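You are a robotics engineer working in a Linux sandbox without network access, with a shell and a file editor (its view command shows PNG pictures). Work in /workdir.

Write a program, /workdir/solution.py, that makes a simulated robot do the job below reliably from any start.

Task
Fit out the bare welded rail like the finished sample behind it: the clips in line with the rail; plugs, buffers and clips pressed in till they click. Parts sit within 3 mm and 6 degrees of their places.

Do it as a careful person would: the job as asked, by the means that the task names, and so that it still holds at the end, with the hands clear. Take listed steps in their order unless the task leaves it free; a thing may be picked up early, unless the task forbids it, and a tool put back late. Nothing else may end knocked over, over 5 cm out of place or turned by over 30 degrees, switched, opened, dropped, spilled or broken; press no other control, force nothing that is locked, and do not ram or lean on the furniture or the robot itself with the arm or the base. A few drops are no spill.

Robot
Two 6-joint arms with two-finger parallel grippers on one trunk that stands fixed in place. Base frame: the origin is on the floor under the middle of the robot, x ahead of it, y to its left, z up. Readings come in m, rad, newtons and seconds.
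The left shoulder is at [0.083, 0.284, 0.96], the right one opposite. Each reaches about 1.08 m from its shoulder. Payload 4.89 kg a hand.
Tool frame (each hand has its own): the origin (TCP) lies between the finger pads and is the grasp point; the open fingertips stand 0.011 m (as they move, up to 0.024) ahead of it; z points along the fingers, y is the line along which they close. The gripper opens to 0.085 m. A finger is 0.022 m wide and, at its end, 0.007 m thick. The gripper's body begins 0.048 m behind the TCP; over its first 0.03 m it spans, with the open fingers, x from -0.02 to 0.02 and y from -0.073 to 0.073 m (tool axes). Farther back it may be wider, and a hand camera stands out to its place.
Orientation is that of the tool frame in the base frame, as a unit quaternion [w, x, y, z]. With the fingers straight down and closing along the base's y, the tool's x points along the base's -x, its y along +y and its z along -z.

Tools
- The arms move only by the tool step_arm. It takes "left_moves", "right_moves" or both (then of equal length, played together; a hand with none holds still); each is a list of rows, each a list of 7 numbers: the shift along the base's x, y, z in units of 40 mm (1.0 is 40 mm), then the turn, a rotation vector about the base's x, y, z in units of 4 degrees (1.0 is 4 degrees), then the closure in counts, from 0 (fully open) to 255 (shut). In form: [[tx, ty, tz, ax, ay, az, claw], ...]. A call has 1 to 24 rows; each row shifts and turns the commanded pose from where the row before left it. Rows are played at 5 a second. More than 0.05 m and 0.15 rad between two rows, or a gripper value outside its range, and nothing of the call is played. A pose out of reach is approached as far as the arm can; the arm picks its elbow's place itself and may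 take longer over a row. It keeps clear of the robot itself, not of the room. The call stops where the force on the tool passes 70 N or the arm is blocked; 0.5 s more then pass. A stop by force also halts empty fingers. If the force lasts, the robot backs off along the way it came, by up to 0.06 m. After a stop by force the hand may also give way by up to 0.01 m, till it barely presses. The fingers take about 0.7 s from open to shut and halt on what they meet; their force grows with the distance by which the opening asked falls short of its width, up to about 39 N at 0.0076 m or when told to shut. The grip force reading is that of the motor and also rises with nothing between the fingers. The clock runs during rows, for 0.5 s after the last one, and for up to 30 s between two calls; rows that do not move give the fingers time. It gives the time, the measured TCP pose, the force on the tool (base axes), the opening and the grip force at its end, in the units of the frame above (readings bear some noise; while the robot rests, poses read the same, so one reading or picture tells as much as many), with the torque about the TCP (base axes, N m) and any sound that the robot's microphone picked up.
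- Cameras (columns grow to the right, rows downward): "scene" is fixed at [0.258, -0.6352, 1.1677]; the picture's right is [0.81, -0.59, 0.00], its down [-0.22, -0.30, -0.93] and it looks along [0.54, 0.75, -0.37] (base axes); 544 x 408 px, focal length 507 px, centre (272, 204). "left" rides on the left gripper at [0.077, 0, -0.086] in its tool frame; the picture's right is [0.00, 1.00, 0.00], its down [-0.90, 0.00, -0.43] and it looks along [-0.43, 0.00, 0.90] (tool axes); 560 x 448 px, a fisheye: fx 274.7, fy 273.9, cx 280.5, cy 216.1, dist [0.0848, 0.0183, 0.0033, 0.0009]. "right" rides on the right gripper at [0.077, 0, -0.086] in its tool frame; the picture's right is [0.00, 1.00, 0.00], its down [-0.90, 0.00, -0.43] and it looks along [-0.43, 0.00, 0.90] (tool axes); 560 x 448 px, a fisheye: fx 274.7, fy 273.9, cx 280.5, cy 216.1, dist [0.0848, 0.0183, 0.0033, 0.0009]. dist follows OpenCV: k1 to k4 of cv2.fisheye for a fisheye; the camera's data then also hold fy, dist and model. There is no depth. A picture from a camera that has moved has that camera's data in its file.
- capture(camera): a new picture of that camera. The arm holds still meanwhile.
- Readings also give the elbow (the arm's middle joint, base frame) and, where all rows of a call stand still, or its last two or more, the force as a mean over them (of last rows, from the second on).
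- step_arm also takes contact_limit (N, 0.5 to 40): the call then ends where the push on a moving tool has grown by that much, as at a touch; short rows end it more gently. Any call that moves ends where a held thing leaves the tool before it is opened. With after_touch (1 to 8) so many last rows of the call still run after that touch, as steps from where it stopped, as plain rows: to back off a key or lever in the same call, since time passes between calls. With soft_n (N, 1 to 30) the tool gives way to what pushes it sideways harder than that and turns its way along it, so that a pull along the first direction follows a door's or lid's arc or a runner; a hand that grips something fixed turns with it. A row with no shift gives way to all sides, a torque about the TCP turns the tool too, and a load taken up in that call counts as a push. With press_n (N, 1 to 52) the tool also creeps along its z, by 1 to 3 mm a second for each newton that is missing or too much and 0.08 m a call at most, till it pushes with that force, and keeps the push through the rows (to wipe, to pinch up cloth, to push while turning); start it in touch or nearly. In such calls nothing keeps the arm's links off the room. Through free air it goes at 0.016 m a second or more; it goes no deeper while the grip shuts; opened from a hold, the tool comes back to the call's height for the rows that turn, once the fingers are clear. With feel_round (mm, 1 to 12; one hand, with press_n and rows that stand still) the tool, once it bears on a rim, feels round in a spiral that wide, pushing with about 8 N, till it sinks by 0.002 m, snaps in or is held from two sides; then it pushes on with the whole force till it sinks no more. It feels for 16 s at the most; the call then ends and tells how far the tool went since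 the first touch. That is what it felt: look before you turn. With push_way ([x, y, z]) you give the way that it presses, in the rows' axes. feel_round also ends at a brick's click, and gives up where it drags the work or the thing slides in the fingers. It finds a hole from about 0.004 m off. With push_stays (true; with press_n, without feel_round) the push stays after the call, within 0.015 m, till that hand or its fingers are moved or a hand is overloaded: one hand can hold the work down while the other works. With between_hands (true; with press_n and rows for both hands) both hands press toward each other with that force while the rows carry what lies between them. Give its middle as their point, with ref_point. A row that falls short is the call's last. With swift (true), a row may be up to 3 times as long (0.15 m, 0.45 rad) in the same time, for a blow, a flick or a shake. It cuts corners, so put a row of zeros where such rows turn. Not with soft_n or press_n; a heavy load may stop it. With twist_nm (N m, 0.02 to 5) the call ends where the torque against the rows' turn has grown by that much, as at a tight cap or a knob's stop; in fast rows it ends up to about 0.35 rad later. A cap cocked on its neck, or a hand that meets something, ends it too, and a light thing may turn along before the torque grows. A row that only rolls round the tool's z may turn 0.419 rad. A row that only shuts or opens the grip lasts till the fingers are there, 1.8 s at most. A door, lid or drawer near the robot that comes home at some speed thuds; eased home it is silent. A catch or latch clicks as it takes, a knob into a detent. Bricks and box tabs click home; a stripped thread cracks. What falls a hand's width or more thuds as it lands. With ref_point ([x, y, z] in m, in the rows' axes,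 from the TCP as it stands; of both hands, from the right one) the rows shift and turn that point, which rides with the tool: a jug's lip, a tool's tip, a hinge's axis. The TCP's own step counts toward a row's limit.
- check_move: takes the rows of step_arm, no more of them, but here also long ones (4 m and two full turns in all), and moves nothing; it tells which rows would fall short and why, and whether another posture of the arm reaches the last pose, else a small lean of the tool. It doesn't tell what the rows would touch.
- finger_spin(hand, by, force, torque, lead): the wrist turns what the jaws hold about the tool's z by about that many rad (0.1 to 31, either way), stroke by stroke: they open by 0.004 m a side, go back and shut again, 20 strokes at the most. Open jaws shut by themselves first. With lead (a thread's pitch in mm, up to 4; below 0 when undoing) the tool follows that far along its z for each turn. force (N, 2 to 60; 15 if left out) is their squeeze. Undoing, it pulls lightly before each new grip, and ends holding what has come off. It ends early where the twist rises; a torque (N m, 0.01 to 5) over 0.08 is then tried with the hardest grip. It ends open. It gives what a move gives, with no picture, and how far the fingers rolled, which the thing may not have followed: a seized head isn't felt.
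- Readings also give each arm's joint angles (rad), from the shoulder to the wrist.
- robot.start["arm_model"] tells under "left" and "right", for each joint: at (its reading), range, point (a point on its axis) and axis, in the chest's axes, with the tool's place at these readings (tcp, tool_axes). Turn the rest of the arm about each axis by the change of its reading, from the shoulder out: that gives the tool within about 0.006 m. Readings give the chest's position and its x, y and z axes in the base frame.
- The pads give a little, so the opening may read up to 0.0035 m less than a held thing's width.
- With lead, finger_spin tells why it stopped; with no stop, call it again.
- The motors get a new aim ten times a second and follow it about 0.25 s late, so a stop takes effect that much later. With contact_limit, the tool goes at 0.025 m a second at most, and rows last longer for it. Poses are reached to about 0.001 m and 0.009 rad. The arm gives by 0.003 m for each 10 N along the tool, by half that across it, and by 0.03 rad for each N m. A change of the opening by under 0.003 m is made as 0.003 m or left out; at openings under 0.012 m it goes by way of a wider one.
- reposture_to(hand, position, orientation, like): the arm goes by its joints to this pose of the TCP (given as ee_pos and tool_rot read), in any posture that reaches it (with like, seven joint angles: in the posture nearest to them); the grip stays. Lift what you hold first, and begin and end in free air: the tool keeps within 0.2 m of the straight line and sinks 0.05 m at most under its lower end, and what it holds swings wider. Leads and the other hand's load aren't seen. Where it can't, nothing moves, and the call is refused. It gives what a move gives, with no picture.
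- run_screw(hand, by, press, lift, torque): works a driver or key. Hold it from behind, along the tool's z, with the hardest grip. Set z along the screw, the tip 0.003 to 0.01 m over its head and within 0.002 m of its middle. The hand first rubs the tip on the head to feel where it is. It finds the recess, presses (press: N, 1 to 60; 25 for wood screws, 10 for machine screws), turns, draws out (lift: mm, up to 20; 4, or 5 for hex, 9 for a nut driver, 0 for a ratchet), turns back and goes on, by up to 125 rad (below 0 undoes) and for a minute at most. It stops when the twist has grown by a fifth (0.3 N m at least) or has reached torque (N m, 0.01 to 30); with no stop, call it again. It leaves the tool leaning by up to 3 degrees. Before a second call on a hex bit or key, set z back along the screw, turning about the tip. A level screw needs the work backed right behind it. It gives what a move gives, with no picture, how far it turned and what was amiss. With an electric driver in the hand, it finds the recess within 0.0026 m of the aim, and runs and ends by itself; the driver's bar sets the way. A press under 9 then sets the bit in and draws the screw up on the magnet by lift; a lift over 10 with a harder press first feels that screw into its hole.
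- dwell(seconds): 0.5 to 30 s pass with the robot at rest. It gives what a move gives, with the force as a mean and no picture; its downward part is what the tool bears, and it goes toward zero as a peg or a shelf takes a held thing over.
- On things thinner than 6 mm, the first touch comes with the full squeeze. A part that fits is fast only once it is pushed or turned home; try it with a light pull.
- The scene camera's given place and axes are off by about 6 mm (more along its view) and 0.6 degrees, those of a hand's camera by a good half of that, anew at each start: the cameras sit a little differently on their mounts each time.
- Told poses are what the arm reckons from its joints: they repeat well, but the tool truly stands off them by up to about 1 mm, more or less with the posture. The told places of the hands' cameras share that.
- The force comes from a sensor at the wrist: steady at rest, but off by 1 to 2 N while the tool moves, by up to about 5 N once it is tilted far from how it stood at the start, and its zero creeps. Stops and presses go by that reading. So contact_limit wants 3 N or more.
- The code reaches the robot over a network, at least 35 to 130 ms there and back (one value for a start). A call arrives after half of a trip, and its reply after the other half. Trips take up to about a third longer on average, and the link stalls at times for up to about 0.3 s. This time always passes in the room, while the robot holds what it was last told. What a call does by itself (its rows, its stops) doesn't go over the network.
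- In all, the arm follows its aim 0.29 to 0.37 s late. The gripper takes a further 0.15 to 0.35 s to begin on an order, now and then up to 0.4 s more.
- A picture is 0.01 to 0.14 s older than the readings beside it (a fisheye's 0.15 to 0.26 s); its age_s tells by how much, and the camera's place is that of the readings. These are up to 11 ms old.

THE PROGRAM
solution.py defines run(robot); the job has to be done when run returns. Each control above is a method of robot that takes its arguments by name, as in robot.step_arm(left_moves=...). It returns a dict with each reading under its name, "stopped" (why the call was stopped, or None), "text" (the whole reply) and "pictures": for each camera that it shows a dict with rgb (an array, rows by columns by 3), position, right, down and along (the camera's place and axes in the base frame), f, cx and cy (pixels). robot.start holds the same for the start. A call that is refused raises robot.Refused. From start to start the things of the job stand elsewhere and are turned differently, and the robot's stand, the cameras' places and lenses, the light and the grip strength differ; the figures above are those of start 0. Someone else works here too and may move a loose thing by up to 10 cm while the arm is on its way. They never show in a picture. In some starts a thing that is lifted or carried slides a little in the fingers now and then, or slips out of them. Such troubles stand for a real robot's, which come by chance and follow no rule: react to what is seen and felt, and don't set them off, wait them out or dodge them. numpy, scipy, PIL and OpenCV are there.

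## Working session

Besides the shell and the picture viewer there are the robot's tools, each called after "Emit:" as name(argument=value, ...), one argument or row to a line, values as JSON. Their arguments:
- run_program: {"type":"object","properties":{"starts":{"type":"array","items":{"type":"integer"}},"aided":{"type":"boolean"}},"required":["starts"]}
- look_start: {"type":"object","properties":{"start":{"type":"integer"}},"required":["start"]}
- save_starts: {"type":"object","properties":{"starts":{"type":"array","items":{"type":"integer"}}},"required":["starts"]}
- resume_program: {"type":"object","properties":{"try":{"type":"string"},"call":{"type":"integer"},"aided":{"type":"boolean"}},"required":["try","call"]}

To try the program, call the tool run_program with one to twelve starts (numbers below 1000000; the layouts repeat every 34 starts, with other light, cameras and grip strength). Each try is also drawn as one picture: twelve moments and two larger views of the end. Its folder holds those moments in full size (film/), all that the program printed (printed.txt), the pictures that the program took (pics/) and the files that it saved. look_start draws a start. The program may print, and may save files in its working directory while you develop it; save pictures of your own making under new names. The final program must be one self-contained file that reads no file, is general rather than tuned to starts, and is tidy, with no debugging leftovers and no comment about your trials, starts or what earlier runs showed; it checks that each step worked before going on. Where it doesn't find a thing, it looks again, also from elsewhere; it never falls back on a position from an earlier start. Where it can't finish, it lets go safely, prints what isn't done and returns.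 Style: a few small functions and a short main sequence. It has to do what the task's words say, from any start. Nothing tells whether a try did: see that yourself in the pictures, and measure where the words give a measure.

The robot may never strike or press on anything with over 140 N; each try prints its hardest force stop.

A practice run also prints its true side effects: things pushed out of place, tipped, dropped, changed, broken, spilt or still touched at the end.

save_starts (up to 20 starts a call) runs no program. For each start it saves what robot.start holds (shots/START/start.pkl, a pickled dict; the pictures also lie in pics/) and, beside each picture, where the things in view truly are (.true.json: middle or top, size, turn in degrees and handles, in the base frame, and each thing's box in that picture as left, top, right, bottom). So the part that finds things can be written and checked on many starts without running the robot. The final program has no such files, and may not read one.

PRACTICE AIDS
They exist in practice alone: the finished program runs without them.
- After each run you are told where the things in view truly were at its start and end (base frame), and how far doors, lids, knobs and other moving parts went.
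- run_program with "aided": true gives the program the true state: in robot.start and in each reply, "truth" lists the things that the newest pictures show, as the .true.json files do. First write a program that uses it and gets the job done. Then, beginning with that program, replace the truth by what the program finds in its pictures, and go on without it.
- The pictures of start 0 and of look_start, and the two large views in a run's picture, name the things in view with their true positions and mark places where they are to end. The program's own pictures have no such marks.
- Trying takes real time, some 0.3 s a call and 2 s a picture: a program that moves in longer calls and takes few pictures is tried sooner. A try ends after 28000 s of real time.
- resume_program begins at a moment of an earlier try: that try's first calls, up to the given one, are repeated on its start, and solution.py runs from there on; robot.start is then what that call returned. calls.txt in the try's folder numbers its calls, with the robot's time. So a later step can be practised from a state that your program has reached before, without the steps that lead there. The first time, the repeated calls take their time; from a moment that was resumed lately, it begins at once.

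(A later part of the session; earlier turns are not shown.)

```bash
cd /workdir; cat src/a_geometry.py src/b_vision.py
```

```text
"""Fit out the bare rail like the sample: plugs, clips, buffers and bushes.

The hand cameras find the things by fitting their shapes to colour masks. A planner chooses hand,
grip and lean from reach and clearance, and sets a part down in between where one grip won't do.
Each part is lowered into its hole by touch and pressed until its click is heard.
"""
from dataclasses import dataclass, replace
from functools import lru_cache
from itertools import product

import cv2
import numpy as np
from scipy.optimize import least_squares
from scipy.spatial.transform import Rotation

MM, DEG = 0.001, np.pi / 180
X, Y, UP = np.eye(3)
TABLE = 0.74
WORK_AREA = np.array([[0.50, -0.60], [1.40, 0.60]])


# ---------------------------------------------------------------- geometry

def unit(v):
    return v / np.linalg.norm(v, axis=-1, keepdims=True)


def ramp(value, low, high):
    return np.clip((value - low) / (high - low), 0, 1)


def heading(angle):
    return np.array([np.cos(angle), np.sin(angle), 0.0])


def bearing(v):
    return np.arctan2(v[1], v[0])


def frame(place=(0, 0, 0), axes=np.eye(3)):
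    pose = np.eye(4)
    pose[:3, :3], pose[:3, 3] = axes, place
    return pose


def turn(rotvec):
    return frame(axes=cv2.Rodrigues(np.array(rotvec, float))[0])


def apply(pose, points):
    return points @ pose[:3, :3].T + pose[:3, 3]


def spun(pose, rotvec):
    """The pose turned where it stands, about the base's axes."""
    return frame(pose[:3, 3], (turn(rotvec) @ pose)[:3, :3])


def gap(a, b):
    """Shift and turn from one pose to another."""
    return b[:3, 3] - a[:3, 3], Rotation.from_matrix(b[:3, :3] @ a[:3, :3].T).as_rotvec()


def apart(a, b):
    return np.linalg.norm(a[:2, 3] - b[:2, 3])


def box(xs, ys, zs):
    return np.array(list(product(xs, ys, zs)), float) * MM


def lathe(*rings, sides=16):
    """Convex body of revolution through (radius, height) rings, in mm."""
    angles = np.arange(sides) * 2 * np.pi / sides
    return np.array([r * heading(a) + z * UP for r, z in rings for a in angles]) * MM


def slab(*rings):
    """Convex body of square section through (half width, height) rings, in mm."""
    return np.vstack([box((-r, r), (-r, r), (z,)) for r, z in rings])


# ---------------------------------------------------------------- the things of the job

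@dataclass(eq=False)
class Kind:
    """Shape as convex solids. A part's origin is where it meets the rail, its stem points down."""
    name: str
    colour: str
    solids: list
    rests: tuple = ((0, 0),)      # stable poses, likeliest first, as turns about x and y in degrees
    symmetry: int = 2             # equal poses in a turn about its z; 0 if round
    grip: float = 0.0             # height at which the pads take it

    def __post_init__(self):
        self.points = np.vstack(self.solids)
        self.low, self.high = self.points.min(0), self.points.max(0)
        self.middle = (self.low + self.high) / 2
        self.radius = np.linalg.norm(self.points - self.middle, axis=1).max()


STEM = lathe((2.4, -11), (3.9, -6.5), (3.7, 3))
PLUG = Kind('plug', 'dark', [slab((20, 0), (20, 7), (18.5, 8.5)), slab((15.5, -14), (16.8, -11), (16.8, 3))],
            ((0, 0), (102, 0), (180, 0)), 4, 6 * MM)
BUSH = Kind('bush', 'gold', [lathe((12.3, 0), (12.3, 9.5)), lathe((7.3, -36.5), (7.3, 3))],
            ((0, 0), (82, 0), (180, 0)), 0, 6.5 * MM)
BUFFER = Kind('buffer', 'red', [lathe((11, 0), (10.6, 11), (8.5, 15), (5, 16)), STEM],
              ((90, 0), (180, 0)), 0, 11.5 * MM)
CLIP = Kind('clip', 'white', [box((-11, 11), (-9, 9), (0, 4)), box((-11, 11), (-9, -5), (0, 20)),
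                              box((-11, 11), (5, 9), (0, 20)), STEM + MM * UP],
            ((90, 0), (0, 90), (180, 0)), 2, 13.5 * MM)
RAIL = Kind('rail', 'white', [box((-200, 200), (-30, 30), (-40, 0)), box((-190, -150), (-20, 20), (-9, 30)),
                              box((150, 190), (-20, 20), (-9, 60))], symmetry=1)
CLIP_BLOCK = Kind('clip block', 'blue', [box((-97, 97), (-22, 22), (-18, 0))])
BUSH_BLOCK = Kind('bush block', 'blue', [box((-47, 47), (-22, 22), (-42, 0))])
STAND = Kind('stand', 'green', [box((-220, 220), (-43, 43), (-48, 0))])
SAMPLE = box((-215, 215), (-35, 35), (0, 115))
PARTS, BLOCKS = (PLUG, CLIP, BUFFER, BUSH), (CLIP_BLOCK, BUSH_BLOCK)
HOLES = np.array([-110, -66, -22, 22, 66, 110]) * MM
BORES = np.array([7.5, 15.2, 7.5, 7.5, 7.5, 15.2]) * MM
MOUTHS = (np.array([-170, 0, 30]) * MM, np.array([170, 0, 60]) * MM)


@dataclass(eq=False)
class Thing:
    kind: Kind
    pose: np.ndarray
    seen_from: float = np.inf

    def solids(self):
        extra = [SAMPLE] if self.kind is STAND else []
        return [apply(self.pose, solid) for solid in self.kind.solids + extra]

    def middle(self):
        return apply(self.pose, self.kind.middle)


@dataclass(eq=False)
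class Seat:
    """A place on the rail, the kind of part it takes, and how far that part has got."""
    kind: Kind
    place: np.ndarray
    hole: int = None
    filled: bool = False
    done: bool = False
    tries: int = 0


def equal_poses(kind, pose):
    count = kind.symmetry or 24
    return [pose @ turn(2 * np.pi * i / count * UP) for i in range(count)]


def resting(kind, pose, ground):
    """The pose shifted up or down till the thing lies on the ground."""
    return frame((ground - apply(pose, kind.points)[:, 2].min()) * UP) @ pose


def fingertip(opening):
    """How far the fingertips stand ahead of the TCP: they swing forward as they shut."""
    return np.sqrt(0.0575 ** 2 - (opening / 2 - 0.0057) ** 2) - 0.033


def fingers(opening):
    """Pad and linkage of each finger in the tool frame, as convex clouds of points."""
    pad = [(11, 0, 0), (11, 8, 0), (11, 0, -9), (11, 9, -9), (11, 0, -18), (11, 14, -18),
           (11, 0, -28), (11, 15, -28), (11, 0, -38), (11, 16, -38)]
    link = [(20, 0, -39), (20, 16, -39), (15, 33, -45), (21, 5, -52)]
    root = np.array([0, opening / 2, fingertip(opening)])
    pad, link = (np.vstack([box((-x, 0, x), (y,), (z,)) for x, y, z in rows]) + root for rows in (pad, link))
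    link = np.vstack([link, box((-17, 0, 17), (52,), (-46,)), box((-21, 0, 21), (10, 35, 68), (-62, -82))])
    return [solid * [1, side, 1] for solid in (pad, link) for side in (-1, 1)]


# ---------------------------------------------------------------- pictures

CAMERA_PLACE = np.array([0.077, 0, -0.086])


def colour_masks(rgb, table):
    """Soft masks of the colours, taken relative to the wood in the pixels that show the table."""
    red, green, blue = cv2.split(np.log(cv2.GaussianBlur(rgb, (0, 0), 0.7) + 8))
    tones = np.dstack([red - green, blue - green, green])
    wood = (abs(tones[..., 0] - 0.22) < 0.17) & (abs(tones[..., 1] + 0.38) < 0.22) & (green > 4)
    wood = next((w for w in (wood & table, wood) if w.mean() > 0.01), green > 0)
    a, b, light = cv2.split(tones - np.median(tones[wood], 0))
    masks = dict(red=ramp(a, 0.25, 0.55), blue=ramp(b, 0.42, 0.62) * ramp(-a, 0.1, 0.25))
    masks['green'] = ramp(-a, 0.35, 0.6) * (1 - masks['blue'])
    masks['gold'] = ramp(-b, 0.12, 0.36) * (1 - masks['red']) * (1 - masks['green'])
    plain = np.clip(1 - sum(masks.values()), 0, 1)
    grey = cv2.morphologyEx(plain * ramp(b - a, 0.1, 0.3), cv2.MORPH_OPEN, np.ones((3, 3)))
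    masks['dark'] = np.maximum(plain * ramp(-light, 0.95, 1.35), grey * ramp(-light, 0.3, 0.6))
    masks['white'] = grey
    masks['wood'] = np.clip(plain - np.maximum(grey, masks['dark']), 0, 1)
    return masks


def matte(rgb, mask):
    """The mask with its edge put halfway between the colours on either side of it."""
    inner, outer = (cv2.erode(side.astype(np.float32), np.ones((3, 3))) for side in (mask > 0.5, mask < 0.3))
    near = [cv2.GaussianBlur(side, (0, 0), 1.5) for side in (inner, outer)]
    front, back = (cv2.GaussianBlur(rgb * side[..., None], (0, 0), 1.5) / (share[..., None] + 1e-6)
                   for side, share in zip((inner, outer), near))
    contrast = ((front - back) ** 2).sum(2)
    edge = (np.minimum(*near) > 0.02) & (contrast > 400)
    return np.where(edge, np.clip(((rgb - back) * (front - back)).sum(2) / (contrast + 1), 0, 1), mask)


class View:
    """A hand camera's picture, placed by the tool's pose and the camera's correction on its mount."""

    def __init__(self, picture, tool, opening, mount):
        self.rgb = picture['rgb'].astype(np.float32)
        axes = Rotation.from_matrix(np.column_stack([picture[k] for k in ('right', 'down', 'along')]))
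        self.tool, self.told = tool, frame(apply(tool, CAMERA_PLACE), axes.as_matrix())
        self.pose = self.told @ mount
        self.place = self.pose[:3, 3]
        self.focal = np.array([picture['f'], picture['fy']])
        self.centre = np.array([picture['cx'], picture['cy']])
        self.angles = np.linspace(0, np.pi, 2000)
        self.radii = self.angles * np.polyval([*picture['dist'][::-1], 1], self.angles ** 2)
        self.clear = 1 - self.outline([apply(tool, solid) for solid in fingers(opening)], 2)
        self.clear[int(0.8 * len(self.clear)):] = 0
        floor = self.on_level(np.dstack(np.indices(self.clear.shape)[::-1]), TABLE)
        table = (abs(floor[..., 0] - 0.95) < 0.25) & (abs(floor[..., 1]) < 0.55) & (self.clear > 0)
        self.masks, self.mattes = colour_masks(self.rgb, table), {}

    def project(self, points):
        x, y, z = np.moveaxis((points - self.place) @ self.pose[:3, :3], -1, 0)
        side = np.hypot(x, y) + 1e-12
        scale = np.interp(np.arctan2(side, z), self.angles, self.radii) / side
        return np.stack([x * scale, y * scale], -1) * self.focal + self.centre

    def ray(self, pixels):
        flat = (pixels - self.centre) / self.focal
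        radius = np.linalg.norm(flat, axis=-1, keepdims=True) + 1e-12
        angle = np.interp(radius, self.radii, self.angles)
        return np.concatenate([flat * np.sin(angle) / radius, np.cos(angle)], -1) @ self.pose[:3, :3].T

    def on_level(self, pixels, height):
        ray = self.ray(pixels)
        return self.place + ray * (height - self.place[2]) / np.minimum(ray[..., 2:], -1e-3)

    def sample(self, image, points):
        """The image's values where a grid of points shows; zero outside the picture."""
        return cv2.remap(image, self.project(points).astype(np.float32), None, cv2.INTER_LINEAR)

    def mask(self, colour):
        if colour not in self.mattes:
            self.mattes[colour] = matte(self.rgb, self.masks[colour])
        return self.mattes[colour]

    def outline(self, solids, margin):
        """Where convex solids show in the picture, widened by some pixels."""
        image = np.zeros(self.rgb.shape[:2], np.float32)
        for solid in solids:
            pieces = np.linspace(solid.mean(0), solid, 2)[1:]
            if np.ptp(solid, axis=0).max() > 0.15:
                cuts = np.linspace(solid[:4], solid[4:], 9)
                pieces = np.concatenate([cuts[:-1], cuts[1:]], 1)
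            for piece in pieces:
                if (unit(piece - self.place) @ self.pose[:3, 2]).min() > -0.2:
                    cv2.fillConvexPoly(image, cv2.convexHull(self.project(piece).round().astype(np.int32)), 1)
        return cv2.dilate(image, np.ones((2 * margin + 1,) * 2))


class Patch:
    """A small undistorted cut-out of a view, in which outlines are compared with a mask."""

    def __init__(self, view, mask, weight, centre, radius, size=56):
        along = unit(centre - view.place)
        right = unit(np.cross(view.pose[:3, 1], along))
        self.axes, self.place = np.column_stack([right, np.cross(along, right), along]), view.place
        self.step = 2 * radius / np.linalg.norm(centre - view.place) / size
        self.cells = np.indices((size, size))[::-1].reshape(2, -1).T - (size - 1) / 2
        self.points = (self.place + self.ray(self.cells)).reshape(size, size, 3)
        pixels = self.step * view.focal[0]
        self.mask = view.sample(cv2.GaussianBlur(mask, (0, 0), 0.3 * pixels + 0.1), self.points)
        self.weight = view.sample(weight, self.points)
        self.soft = 1.2 + 2 / pixels

    def ray(self, cells):
        return np.append(cells * self.step, np.ones_like(cells[..., :1]), -1) @ self.axes.T

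    def project(self, points):
        seen = (points - self.place) @ self.axes
        return seen[..., :2] / np.maximum(seen[..., 2:], 0.01) / self.step

    def cover(self, solids):
        """Soft silhouette of convex solids."""
        outside = np.inf
        for solid in solids:
            flat = self.project(solid)
            corners = flat[cv2.convexHull(flat.astype(np.float32), returnPoints=False)[:, 0]]
            normals = unit((np.roll(corners, -1, 0) - corners)[:, ::-1] * [1, -1])
            reach = normals @ self.cells.T - (normals * corners).sum(1)[:, None]
            outside = np.minimum(outside, reach.max(0))
        return np.clip(0.5 - outside / self.soft, 0, 1).reshape(self.mask.shape)

    def misfit(self, solids):
        return ((self.cover(solids) - self.mask) * self.weight).ravel()


def solve(residual, count):
    """Least squares from zero over unknowns that are scaled to their likely error."""
    return least_squares(lambda x: residual(x - 9), np.full(count, 9.0), method='lm', x_scale=1.0,
                         diff_step=1e-3, xtol=2e-4, ftol=1e-4, max_nfev=25 * count).x - 9


def calibrate(view, opening):
    """The camera's correction on its mount, from where the open pads show in its picture."""
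    inner, tip = opening / 2 / MM, fingertip(opening) / MM
    pads = [box((-11, 11), (side * inner, side * (inner + 9)), (tip - 30, tip)) for side in (-1, 1)]
    rims = [box((-14, 14), (side * (inner - 3), side * (inner + 2)), (tip - 22, tip + 3)) for side in (-1, 1)]

    def mount(x):
        return frame(x[:3] * 3.5 * MM) @ turn(x[3:] * 0.35 * DEG)

    def seen(solids, x):
        pose = view.pose @ np.linalg.inv(view.told @ mount(x)) @ view.tool
        return [[apply(pose, solid)] for solid in solids]

    def residual(x):
        return np.concatenate([p.misfit(pad) for p, pad in zip(patches, seen(pads, found + x))] + [0.7 * (found + x)])

    found = np.zeros(6)
    for _ in range(3):
        patches = []
        for rim in seen(rims, found):
            patches.append(Patch(view, view.mask('dark'), view.clear, rim[0].mean(0), 0.025, 72))
            patches[-1].weight = patches[-1].cover(rim)
        found = found + solve(residual, 6)
    return mount(found)
```

```bash
cd /workdir; cat src/c_find.py src/d_arm.py
```

```text
# ---------------------------------------------------------------- finding things

def identify(view, like, spot, others):
    """The thing of this sort whose outline fits the picture best near a spot, or None."""
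    mask, wood = view.mask(like.colour), view.masks['wood']
    foreign = np.clip(1 - mask - wood, 0, 1)
    trust = 1 - foreign if like is STAND else 1 - 0.5 * cv2.dilate(foreign.round(), np.ones((3, 3)))
    free = view.clear * (1 - lookalikes(view, like, others))
    radius = (CLIP_BLOCK if like in BLOCKS else like).radius
    patch = Patch(view, mask, trust * free, spot, 1.35 * radius + 0.008, 56 if like in PARTS else 80)
    _, kind, pose, ground = min((fit for stance in stances(view, like, spot, others)
                                 for fit in fit_stance(patch, *stance)), key=lambda fit: fit[0])
    inside = patch.cover(shown(kind, pose, ground))
    ring = cv2.dilate(inside, np.ones((9, 9))) - cv2.dilate(inside, np.ones((3, 3)))
    free, wood = view.sample(free, patch.points), view.sample(wood, patch.points)
    visible, own, bare, spilt = ((zone * free * what).sum() / (zone.sum() + 1e-6) for zone, what in
                                 ((inside, 1), (inside, patch.mask), (inside, wood), (ring, patch.mask)))
    if visible > 0.65 and own > (0.2 if kind is STAND else 0.5) and bare < 0.2 and spilt < 0.2:
        return Thing(kind, pose, np.linalg.norm(pose[:3, 3] - view.place) / visible ** 2)


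def shown(kind, pose, ground):
    return [np.maximum(apply(pose, solid), [-9, -9, ground]) for solid in kind.solids]


def stances(view, like, spot, others):
    """How a thing may stand at a spot (on the table, on a fixture, in its hole), and the doubt of each."""
    rests = [(turn(np.array([*angles, 0]) * DEG), 1.3 if i else 1) for i, angles in enumerate(like.rests)]
    for kind, (rest, doubt) in product(BLOCKS if like in BLOCKS else [like], rests):
        yield kind, resting(kind, rest, TABLE), TABLE, doubt
    for fixture in others:
        if like in PARTS and fixture.kind in (RAIL, *BLOCKS):
            top = fixture.pose[2, 3]
            local = apply(np.linalg.inv(fixture.pose), view.on_level(view.project(spot), top + 0.01))
            if (abs(local) < fixture.kind.high + 0.003)[:2].all():
                yield like, frame(top * UP), top, 0.7 if like is CLIP else 1.3
                yield from ((like, resting(like, rest, top), top, 1.3 * doubt) for rest, doubt in rests)


def fit_stance(patch, kind, stance, ground, doubt):
    """The two best distinct ways to shift and spin a stance onto the patch, with their misfits."""
    gain = (2 * patch.mask - 1) * patch.weight ** 2
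    reach = len(gain) // 5

    def under(cell, pose):
        middle, ray = apply(pose, kind.middle), patch.ray(cell)
        return frame(patch.place + ray * (middle[2] - patch.place[2]) / ray[2] - middle) @ pose

    def rough(pose):
        cover = patch.cover(shown(kind, under(np.zeros(2), pose), ground)).astype(np.float32)
        _, score, _, cell = cv2.minMaxLoc(cv2.matchTemplate(np.pad(gain, reach), cover, cv2.TM_CCORR))
        return score, under(np.array(cell, float) - reach, pose)

    def misfit(pose):
        return patch.misfit(shown(kind, pose, ground))

    def moved(pose, x):
        return frame([x[0] * MM, x[1] * MM, 0]) @ spun(pose, x[2] * MM / kind.radius * UP)

    span = 360 if abs(stance[2, 2]) < 0.9 else 360 // kind.symmetry if kind.symmetry else 1
    guesses = [pose for _, pose in sorted((rough(spun(stance, yaw * DEG * UP)) for yaw in range(0, span, 15)),
                                          key=lambda guess: -guess[0])]
    others = [pose for pose in guesses if np.linalg.norm(gap(guesses[0], pose)[1]) > 50 * DEG]
    for guess in guesses[:1] + others[:1]:
        pose = moved(guess, solve(lambda x: np.append(misfit(moved(guess, x)), 0.02 * x), 3))
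        yield doubt * (misfit(pose) ** 2).sum(), kind, pose, ground


def lookalikes(view, kind, others):
    """Where known things show that could be taken for one of this kind."""
    greys = ('white', 'dark')
    alike = [t for t in others if t.kind is STAND or t.kind.colour == kind.colour
             or t.kind.colour in greys and kind.colour in greys]
    return view.outline([solid for thing in alike for solid in thing.solids()], 2)


def blobs(view, kind, known):
    """Spots in the work area where the picture shows this kind's colour and no known thing."""
    mask = view.masks[kind.colour] * view.clear * (1 - lookalikes(view, kind, known))
    if kind.colour == 'white':
        mask = mask * (1 - view.masks['dark'])
    elif kind not in PARTS:
        mask = cv2.morphologyEx(mask, cv2.MORPH_CLOSE, np.ones((15, 121 if kind is STAND else 15)))
    _, _, stats, centres = cv2.connectedComponentsWithStats((mask > 0.5).astype(np.uint8))
    spots = view.on_level(centres, TABLE + min(0.015, kind.radius))
    sides = np.sort(kind.high - kind.low)
    for spot, pixels in zip(spots[1:], stats[1:, cv2.CC_STAT_AREA]):
        area = pixels * (np.linalg.norm(spot - view.place) / view.focal[0]) ** 2
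        if (WORK_AREA[0] < spot[:2]).all() and (spot[:2] < WORK_AREA[1]).all() and pixels > 15:
            if 0.08 * sides[0] * sides[2] < area < 6 * sides[1] * sides[2]:
                yield spot


def bare_share(view, thing):
    """How much of a thing's outline shows bare table instead."""
    inside = cv2.erode(view.outline([apply(thing.pose, s) for s in thing.kind.solids], 0), np.ones((5, 5)))
    inside *= view.clear
    return (inside * (view.masks['wood'] > 0.9)).sum() / (inside.sum() + 10)


def find_holes(view, rail, wanted):
    """Rays to the middles of those of the rail's holes that show near their expected places."""
    grey = view.rgb.mean(2)
    shade = ramp(grey / (cv2.morphologyEx(grey, cv2.MORPH_CLOSE, np.ones((41, 41))) + 1), 0.8, 0.6)
    shade = matte(view.rgb, shade)
    cell = 0.25 * MM
    grid = np.dstack([*np.mgrid[-80:81, -80:81][::-1] * cell, np.zeros((161, 161))])
    rays = {}
    for i in wanted:
        points = apply(rail, grid + HOLES[i] * X)
        dark = (view.sample(shade, points) > 0.5).astype(np.uint8)
        free = cv2.erode(view.sample(view.clear, points), np.ones((9, 9)), borderValue=0)
        for contour in cv2.findContours(dark, cv2.RETR_EXTERNAL, cv2.CHAIN_APPROX_NONE)[0]:
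            hull = cv2.convexHull(contour)
            m, radius = cv2.moments(hull), cv2.minEnclosingCircle(hull)[1]
            widths = np.array([2 * np.sqrt(m['m00'] / np.pi), 2 * radius]) * cell
            if abs(widths - BORES[i]).max() < 2 * MM and free[hull[:, 0, 1], hull[:, 0, 0]].min() > 0.9:
                middle = (np.array([m['m10'] / m['m00'], m['m01'] / m['m00'], 80]) - 80) * cell
                rays[i] = unit(apply(rail, middle + HOLES[i] * X) - view.place)
    return rays


def align_rail(view, rail, rays):
    """The rail's pose that puts its holes on these rays."""
    holes, seen = HOLES[list(rays), None] * X, np.array(list(rays.values()))
    level = frame((TABLE - RAIL.low[2] - rail[2, 3]) * UP) @ rail

    def moved(x):
        return frame(x[:3] * [5, 5, 0.5] * MM) @ spun(level, x[3] * 0.5 * DEG * UP)

    def residual(x):
        return np.append((unit(apply(moved(x), holes) - view.place) - seen) * view.focal[0] / 0.3, x)

    return moved(least_squares(residual, np.zeros(4), loss='soft_l1', f_scale=2).x)


def read_sample(view, stand):
    """Which part the sample has in each hole, or None if this view doesn't tell."""
    along = np.arange(-132, 132)
    line = apply(stand.pose, np.array([[[x, 0, z] for x in along] for z in range(38, 56)]) * MM)
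    if view.sample(view.clear, line).min() < 0.5:
        return None
    red, gold = (view.sample(view.masks[colour], line).reshape(-1, 6, 44).mean((0, 2)) > 0.06
                 for colour in ('red', 'gold'))
    for way in (1, -1):
        if (gold[::way] == (BORES > 10 * MM)).all() and (red & ~gold).any():
            return [BUSH if g else BUFFER if r else CLIP for r, g in zip(red[::way], gold[::way])]


class Bench:
    """What is known to be on the table, and the seats on the rail."""

    def __init__(self):
        self.things, self.seats, self.views = [], [], []

    def all(self, kind):
        return [thing for thing in self.things if thing.kind is kind]

    def one(self, kind):
        return next(iter(self.all(kind)), None)

    def seat_pose(self, seat):
        return self.one(RAIL).pose @ frame(seat.place)

    def known(self, but=None):
        fitted = [Thing(s.kind, self.seat_pose(s)) for s in self.seats if s.filled and s is not but and self.one(RAIL)]
        return [thing for thing in self.things if thing is not but] + fitted

    def on_table(self, points):
        """Whether the first look round showed wood at all of these points."""
        return np.max([view.sample(view.masks['wood'], points[None]) for view in self.views], 0).min() > 0.5

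    def refit(self, view, thing):
        """Fit a thing anew in this view; False if the view doesn't show it."""
        found = identify(view, thing.kind, thing.middle(), self.known(but=thing))
        if found:
            thing.kind, thing.pose, thing.seen_from = found.kind, found.pose, found.seen_from
        return bool(found)

    def observe(self, view):
        """Drop what has gone, refit what is seen from nearer, add what is new."""
        for thing in list(self.things):
            moved = bare_share(view, thing) > (0.3 if thing.kind in PARTS else 0.15)
            nearer = np.linalg.norm(thing.middle() - view.place) < 0.7 * thing.seen_from
            whole = view.sample(view.clear, apply(thing.pose, thing.kind.points)[None]).mean() > 0.85
            if (moved or nearer and whole) and not self.refit(view, thing) and moved:
                self.things.remove(thing)
        for kind in (STAND, RAIL, BUSH_BLOCK, *PARTS):
            for spot in blobs(view, kind, self.known()):
                if kind not in (STAND, RAIL) or not self.one(kind):
                    self.things += filter(None, [identify(view, kind, spot, self.known())])
            if kind in (STAND, RAIL) and not self.one(kind):
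                return

    def sight_rail(self, view):
        """Place the rail exactly by its open holes; gives those that were seen."""
        rail = self.one(RAIL)
        wanted = set(range(len(HOLES))) - {seat.hole for seat in self.seats if seat.filled}
        rays, reverse = (find_holes(view, pose, wanted) for pose in (rail.pose, rail.pose @ turn(np.pi * UP)))
        if len(reverse) > len(rays) + 1 and not any(seat.filled for seat in self.seats):
            rail.pose, rays = rail.pose @ turn(np.pi * UP), reverse
        if rays:
            rail.pose, rail.seen_from = align_rail(view, rail.pose, rays), 0
        return set(rays)


# ---------------------------------------------------------------- the arms

UPPER_ARM, FOREARM, WRIST_SIDE, WRIST_OUT, TOOL_LENGTH = 0.425, 0.392, 0.134, 0.1, 0.2421
OPEN = 0.085


class Trouble(Exception):
    """A step didn't work; the job goes on from a new look."""


class Stuck(Exception):
    """The job cannot go on."""


def claw_for(opening):
    return float(np.clip((OPEN - opening) * 3000, 0, 255))


def tool_pose(place, azimuth, lean):
    """Fingers down, leaning toward the azimuth; the camera is on the side opposite to it."""
    z = heading(azimuth) * np.sin(lean) - UP * np.cos(lean)
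    y = heading(azimuth + np.pi / 2)
    return frame(place, np.column_stack([np.cross(y, z), y, z]))


@lru_cache
def hand_points(opening):
    """Points on the outside of fingers, gripper body and camera, in the tool frame."""
    body = lathe(*[(43, z) for z in range(-72, -300, -22)], sides=12)
    return np.vstack([*fingers(opening), body, box((60, 81, 102), (-20, 0, 20), (-78, -99, -120)),
                      box((-61,), (-20, 0, 20), (-80, -102, -125))])


class Terrain:
    """Height map of the known things, with three widths of margin round them."""
    CELL, CORNER = 2 * MM, np.array([0.3, -0.8])

    def __init__(self, things):
        heights = np.full((800, 600), TABLE, np.float32)
        for solid in sorted((s for thing in things for s in thing.solids()), key=lambda s: s[:, 2].max()):
            outline = cv2.convexHull(((solid[:, :2] - self.CORNER) / self.CELL).round().astype(np.int32))
            cv2.fillConvexPoly(heights, outline, solid[:, 2].max())
        disc = cv2.getStructuringElement(cv2.MORPH_ELLIPSE, (7, 7))
        self.tight = cv2.dilate(heights, disc[2:5, 2:5])
        self.roomy = cv2.dilate(self.tight, disc)
        self.wide = cv2.dilate(self.roomy, disc, iterations=8)

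    def height(self, points, heights):
        cells = np.clip(((points[:, :2] - self.CORNER) / self.CELL).round().astype(int), 0, [599, 799])
        return heights[cells[:, 1], cells[:, 0]]

    def clearance(self, points, heights):
        return (points[:, 2] - self.height(points, heights)).min()


class Arm:
    """One arm with its gripper and camera. Both arms share the dict of newest readings."""

    def __init__(self, robot, name, readings):
        self.robot, self.name, self.readings = robot, name, readings
        self.side = 1 if name == 'left' else -1
        self.base = np.array([0.06, 0.42 * self.side, 0.96])
        self.claw, self.clicks, self.mount, self.failed_at = 0, 0, np.eye(4), []

    def pose(self):
        w, x, y, z = self.readings[self.name + '_tool_rot']
        return frame(self.readings[self.name + '_ee_pos'], Rotation.from_quat([x, y, z, w]).as_matrix())

    def opening(self):
        return self.readings[self.name + '_grip_width']

    def force(self):
        return np.array(self.readings[self.name + '_force'])

    def joints(self, pose):
        """Joint angles for a tool pose, elbow up; None if it is out of reach."""
        x, z = pose[:3, 0], pose[:3, 2]
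        wrist = pose[:3, 3] - TOOL_LENGTH * z - self.base
        swing = bearing(wrist) + self.side * np.arcsin(min(1, WRIST_SIDE / np.hypot(*wrist[:2])))
        out, across = heading(swing), heading(swing + np.pi / 2)
        pitch = np.arctan2(z @ out, -z[2])
        reach, rise = wrist @ out - WRIST_OUT * np.cos(pitch), wrist[2] - WRIST_OUT * np.sin(pitch)
        bend = (reach ** 2 + rise ** 2 - UPPER_ARM ** 2 - FOREARM ** 2) / (2 * UPPER_ARM * FOREARM)
        link = out * np.cos(pitch) + UP * np.sin(pitch)
        roll = self.side * np.arctan2(-link @ pose[:3, 1], -link @ x)
        if -0.8 < bend < 0.965 and abs(roll) < 2.98:
            elbow = np.arccos(bend)
            shoulder = np.arctan2(reach, rise) - np.arctan2(FOREARM * np.sin(elbow), UPPER_ARM + FOREARM * bend)
            return np.array([swing, shoulder, elbow, pitch, np.arcsin(z @ across), roll])

    def links(self, joints):
        """The tool's pose at these joint angles, and the middles of the wrist's housings."""
        swing, shoulder, elbow, pitch, yaw, roll = joints
        out, across = heading(swing), heading(swing + np.pi / 2)
        forearm = self.base + sum(length * (out * np.sin(angle) + UP * np.cos(angle)) for length, angle
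                                  in ((UPPER_ARM, shoulder), (FOREARM, shoulder + elbow)))
        inner = forearm - self.side * WRIST_SIDE * across
        link = out * np.cos(pitch) + UP * np.sin(pitch)
        z = (out * np.sin(pitch) - UP * np.cos(pitch)) * np.cos(yaw) + across * np.sin(yaw)
        x = apply(turn(-self.side * roll * z), -link)
        wrist = inner + WRIST_OUT * link
        tool = frame(wrist + TOOL_LENGTH * z, np.column_stack([x, np.cross(z, x), z]))
        return tool, np.array([forearm, (forearm + inner) / 2, inner, wrist])

    def play(self, rows, **options):
        """Play rows of (shift, turn); False if the robot stopped them."""
        rows = [[*map(float, shift / 0.04), *map(float, rotvec / (4 * DEG)), self.claw] for shift, rotvec in rows]
        for first in range(0, len(rows), 24):
            reply = self.robot.step_arm(**{self.name + '_moves': rows[first:first + 24]}, **options)
            self.readings.update(reply)
            self.clicks += 'snap' in str(reply.get('heard'))
            if reply['stopped']:
                return False
        return True

    def shift(self, by, rows=1, **options):
        return self.play([(np.array(by) / rows, np.zeros(3))] * rows, **options)

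    def follow(self, poses, step=0.04, rest=0, **options):
        rows = []
        for here, there in zip([self.pose(), *poses], poses):
            shift, rotvec = gap(here, there)
            count = int(np.ceil(max(np.linalg.norm(shift) / step, np.linalg.norm(rotvec) / 0.14) - 1e-3))
            rows += [(shift / max(count, 1), rotvec / max(count, 1))] * count
        return self.play(rows + [np.zeros((2, 3))] * rest, **options)

    def settle(self, goal):
        """Take out what a move fell short by."""
        for _ in range(3):
            if np.linalg.norm(gap(self.pose(), goal)[0]) > 0.3 * MM:
                self.follow([goal], rest=1)

    def travel(self, goal, terrain, load=np.empty((0, 3))):
        """Go to a pose by the lowest arc of the joints that clears the terrain with hand and load."""
        points = np.vstack([hand_points(round(self.opening(), 3)), load])
        for level in np.arange(TABLE, 1.1, 0.015):
            ends = [self.raised(pose, level) for pose in (self.pose(), goal)]
            count = int(np.abs(ends[1] - ends[0]) @ [20, 12, 12, 4, 4, 7]) + 2
            path = [self.links(joints)[0] for joints in np.linspace(*ends, count)]
            if all(terrain.clearance(apply(pose, points), terrain.roomy) > 0.015 for pose in path):
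                break
        arrived = self.follow(self.thinned(path) + [goal], rest=2)
        if not arrived or np.linalg.norm(gap(self.pose(), goal)[0]) > 0.006:
            raise Trouble(f'the {self.name} arm did not arrive: {self.readings["stopped"]}')

    def raised(self, pose, level):
        """Joint angles for a pose lifted to a level, drawn in toward the shoulder as far as needed."""
        pose = frame(max(0, level - pose[2, 3]) * UP) @ pose
        for back, roll in product(np.arange(0, 0.3, 0.01), (0, 0.3, -0.3)):
            joints = self.joints(frame(back * unit(self.base - pose[:3, 3]) * [1, 1, 0]) @ pose @ turn(roll * UP))
            if joints is not None:
                return joints
        raise Trouble(f'the {self.name} arm is out of its working posture')

    @staticmethod
    def thinned(path):
        """The poses of a fine path that are about one row apart."""
        kept = path[:1]
        for pose, following in zip(path, path[1:]):
            shift, rotvec = gap(kept[-1], following)
            if np.linalg.norm(shift) > 0.04 or np.linalg.norm(rotvec) > 0.14:
                kept.append(pose)
        return kept + path[-1:]

    def grip(self, opening):
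        self.claw = claw_for(opening)
        self.shift((0, 0, 0))

    def shot(self):
        return self.robot.capture(camera=self.name)['pictures'][self.name], self.pose(), self.opening()

    def view(self):
        return View(*self.shot(), self.mount)
```

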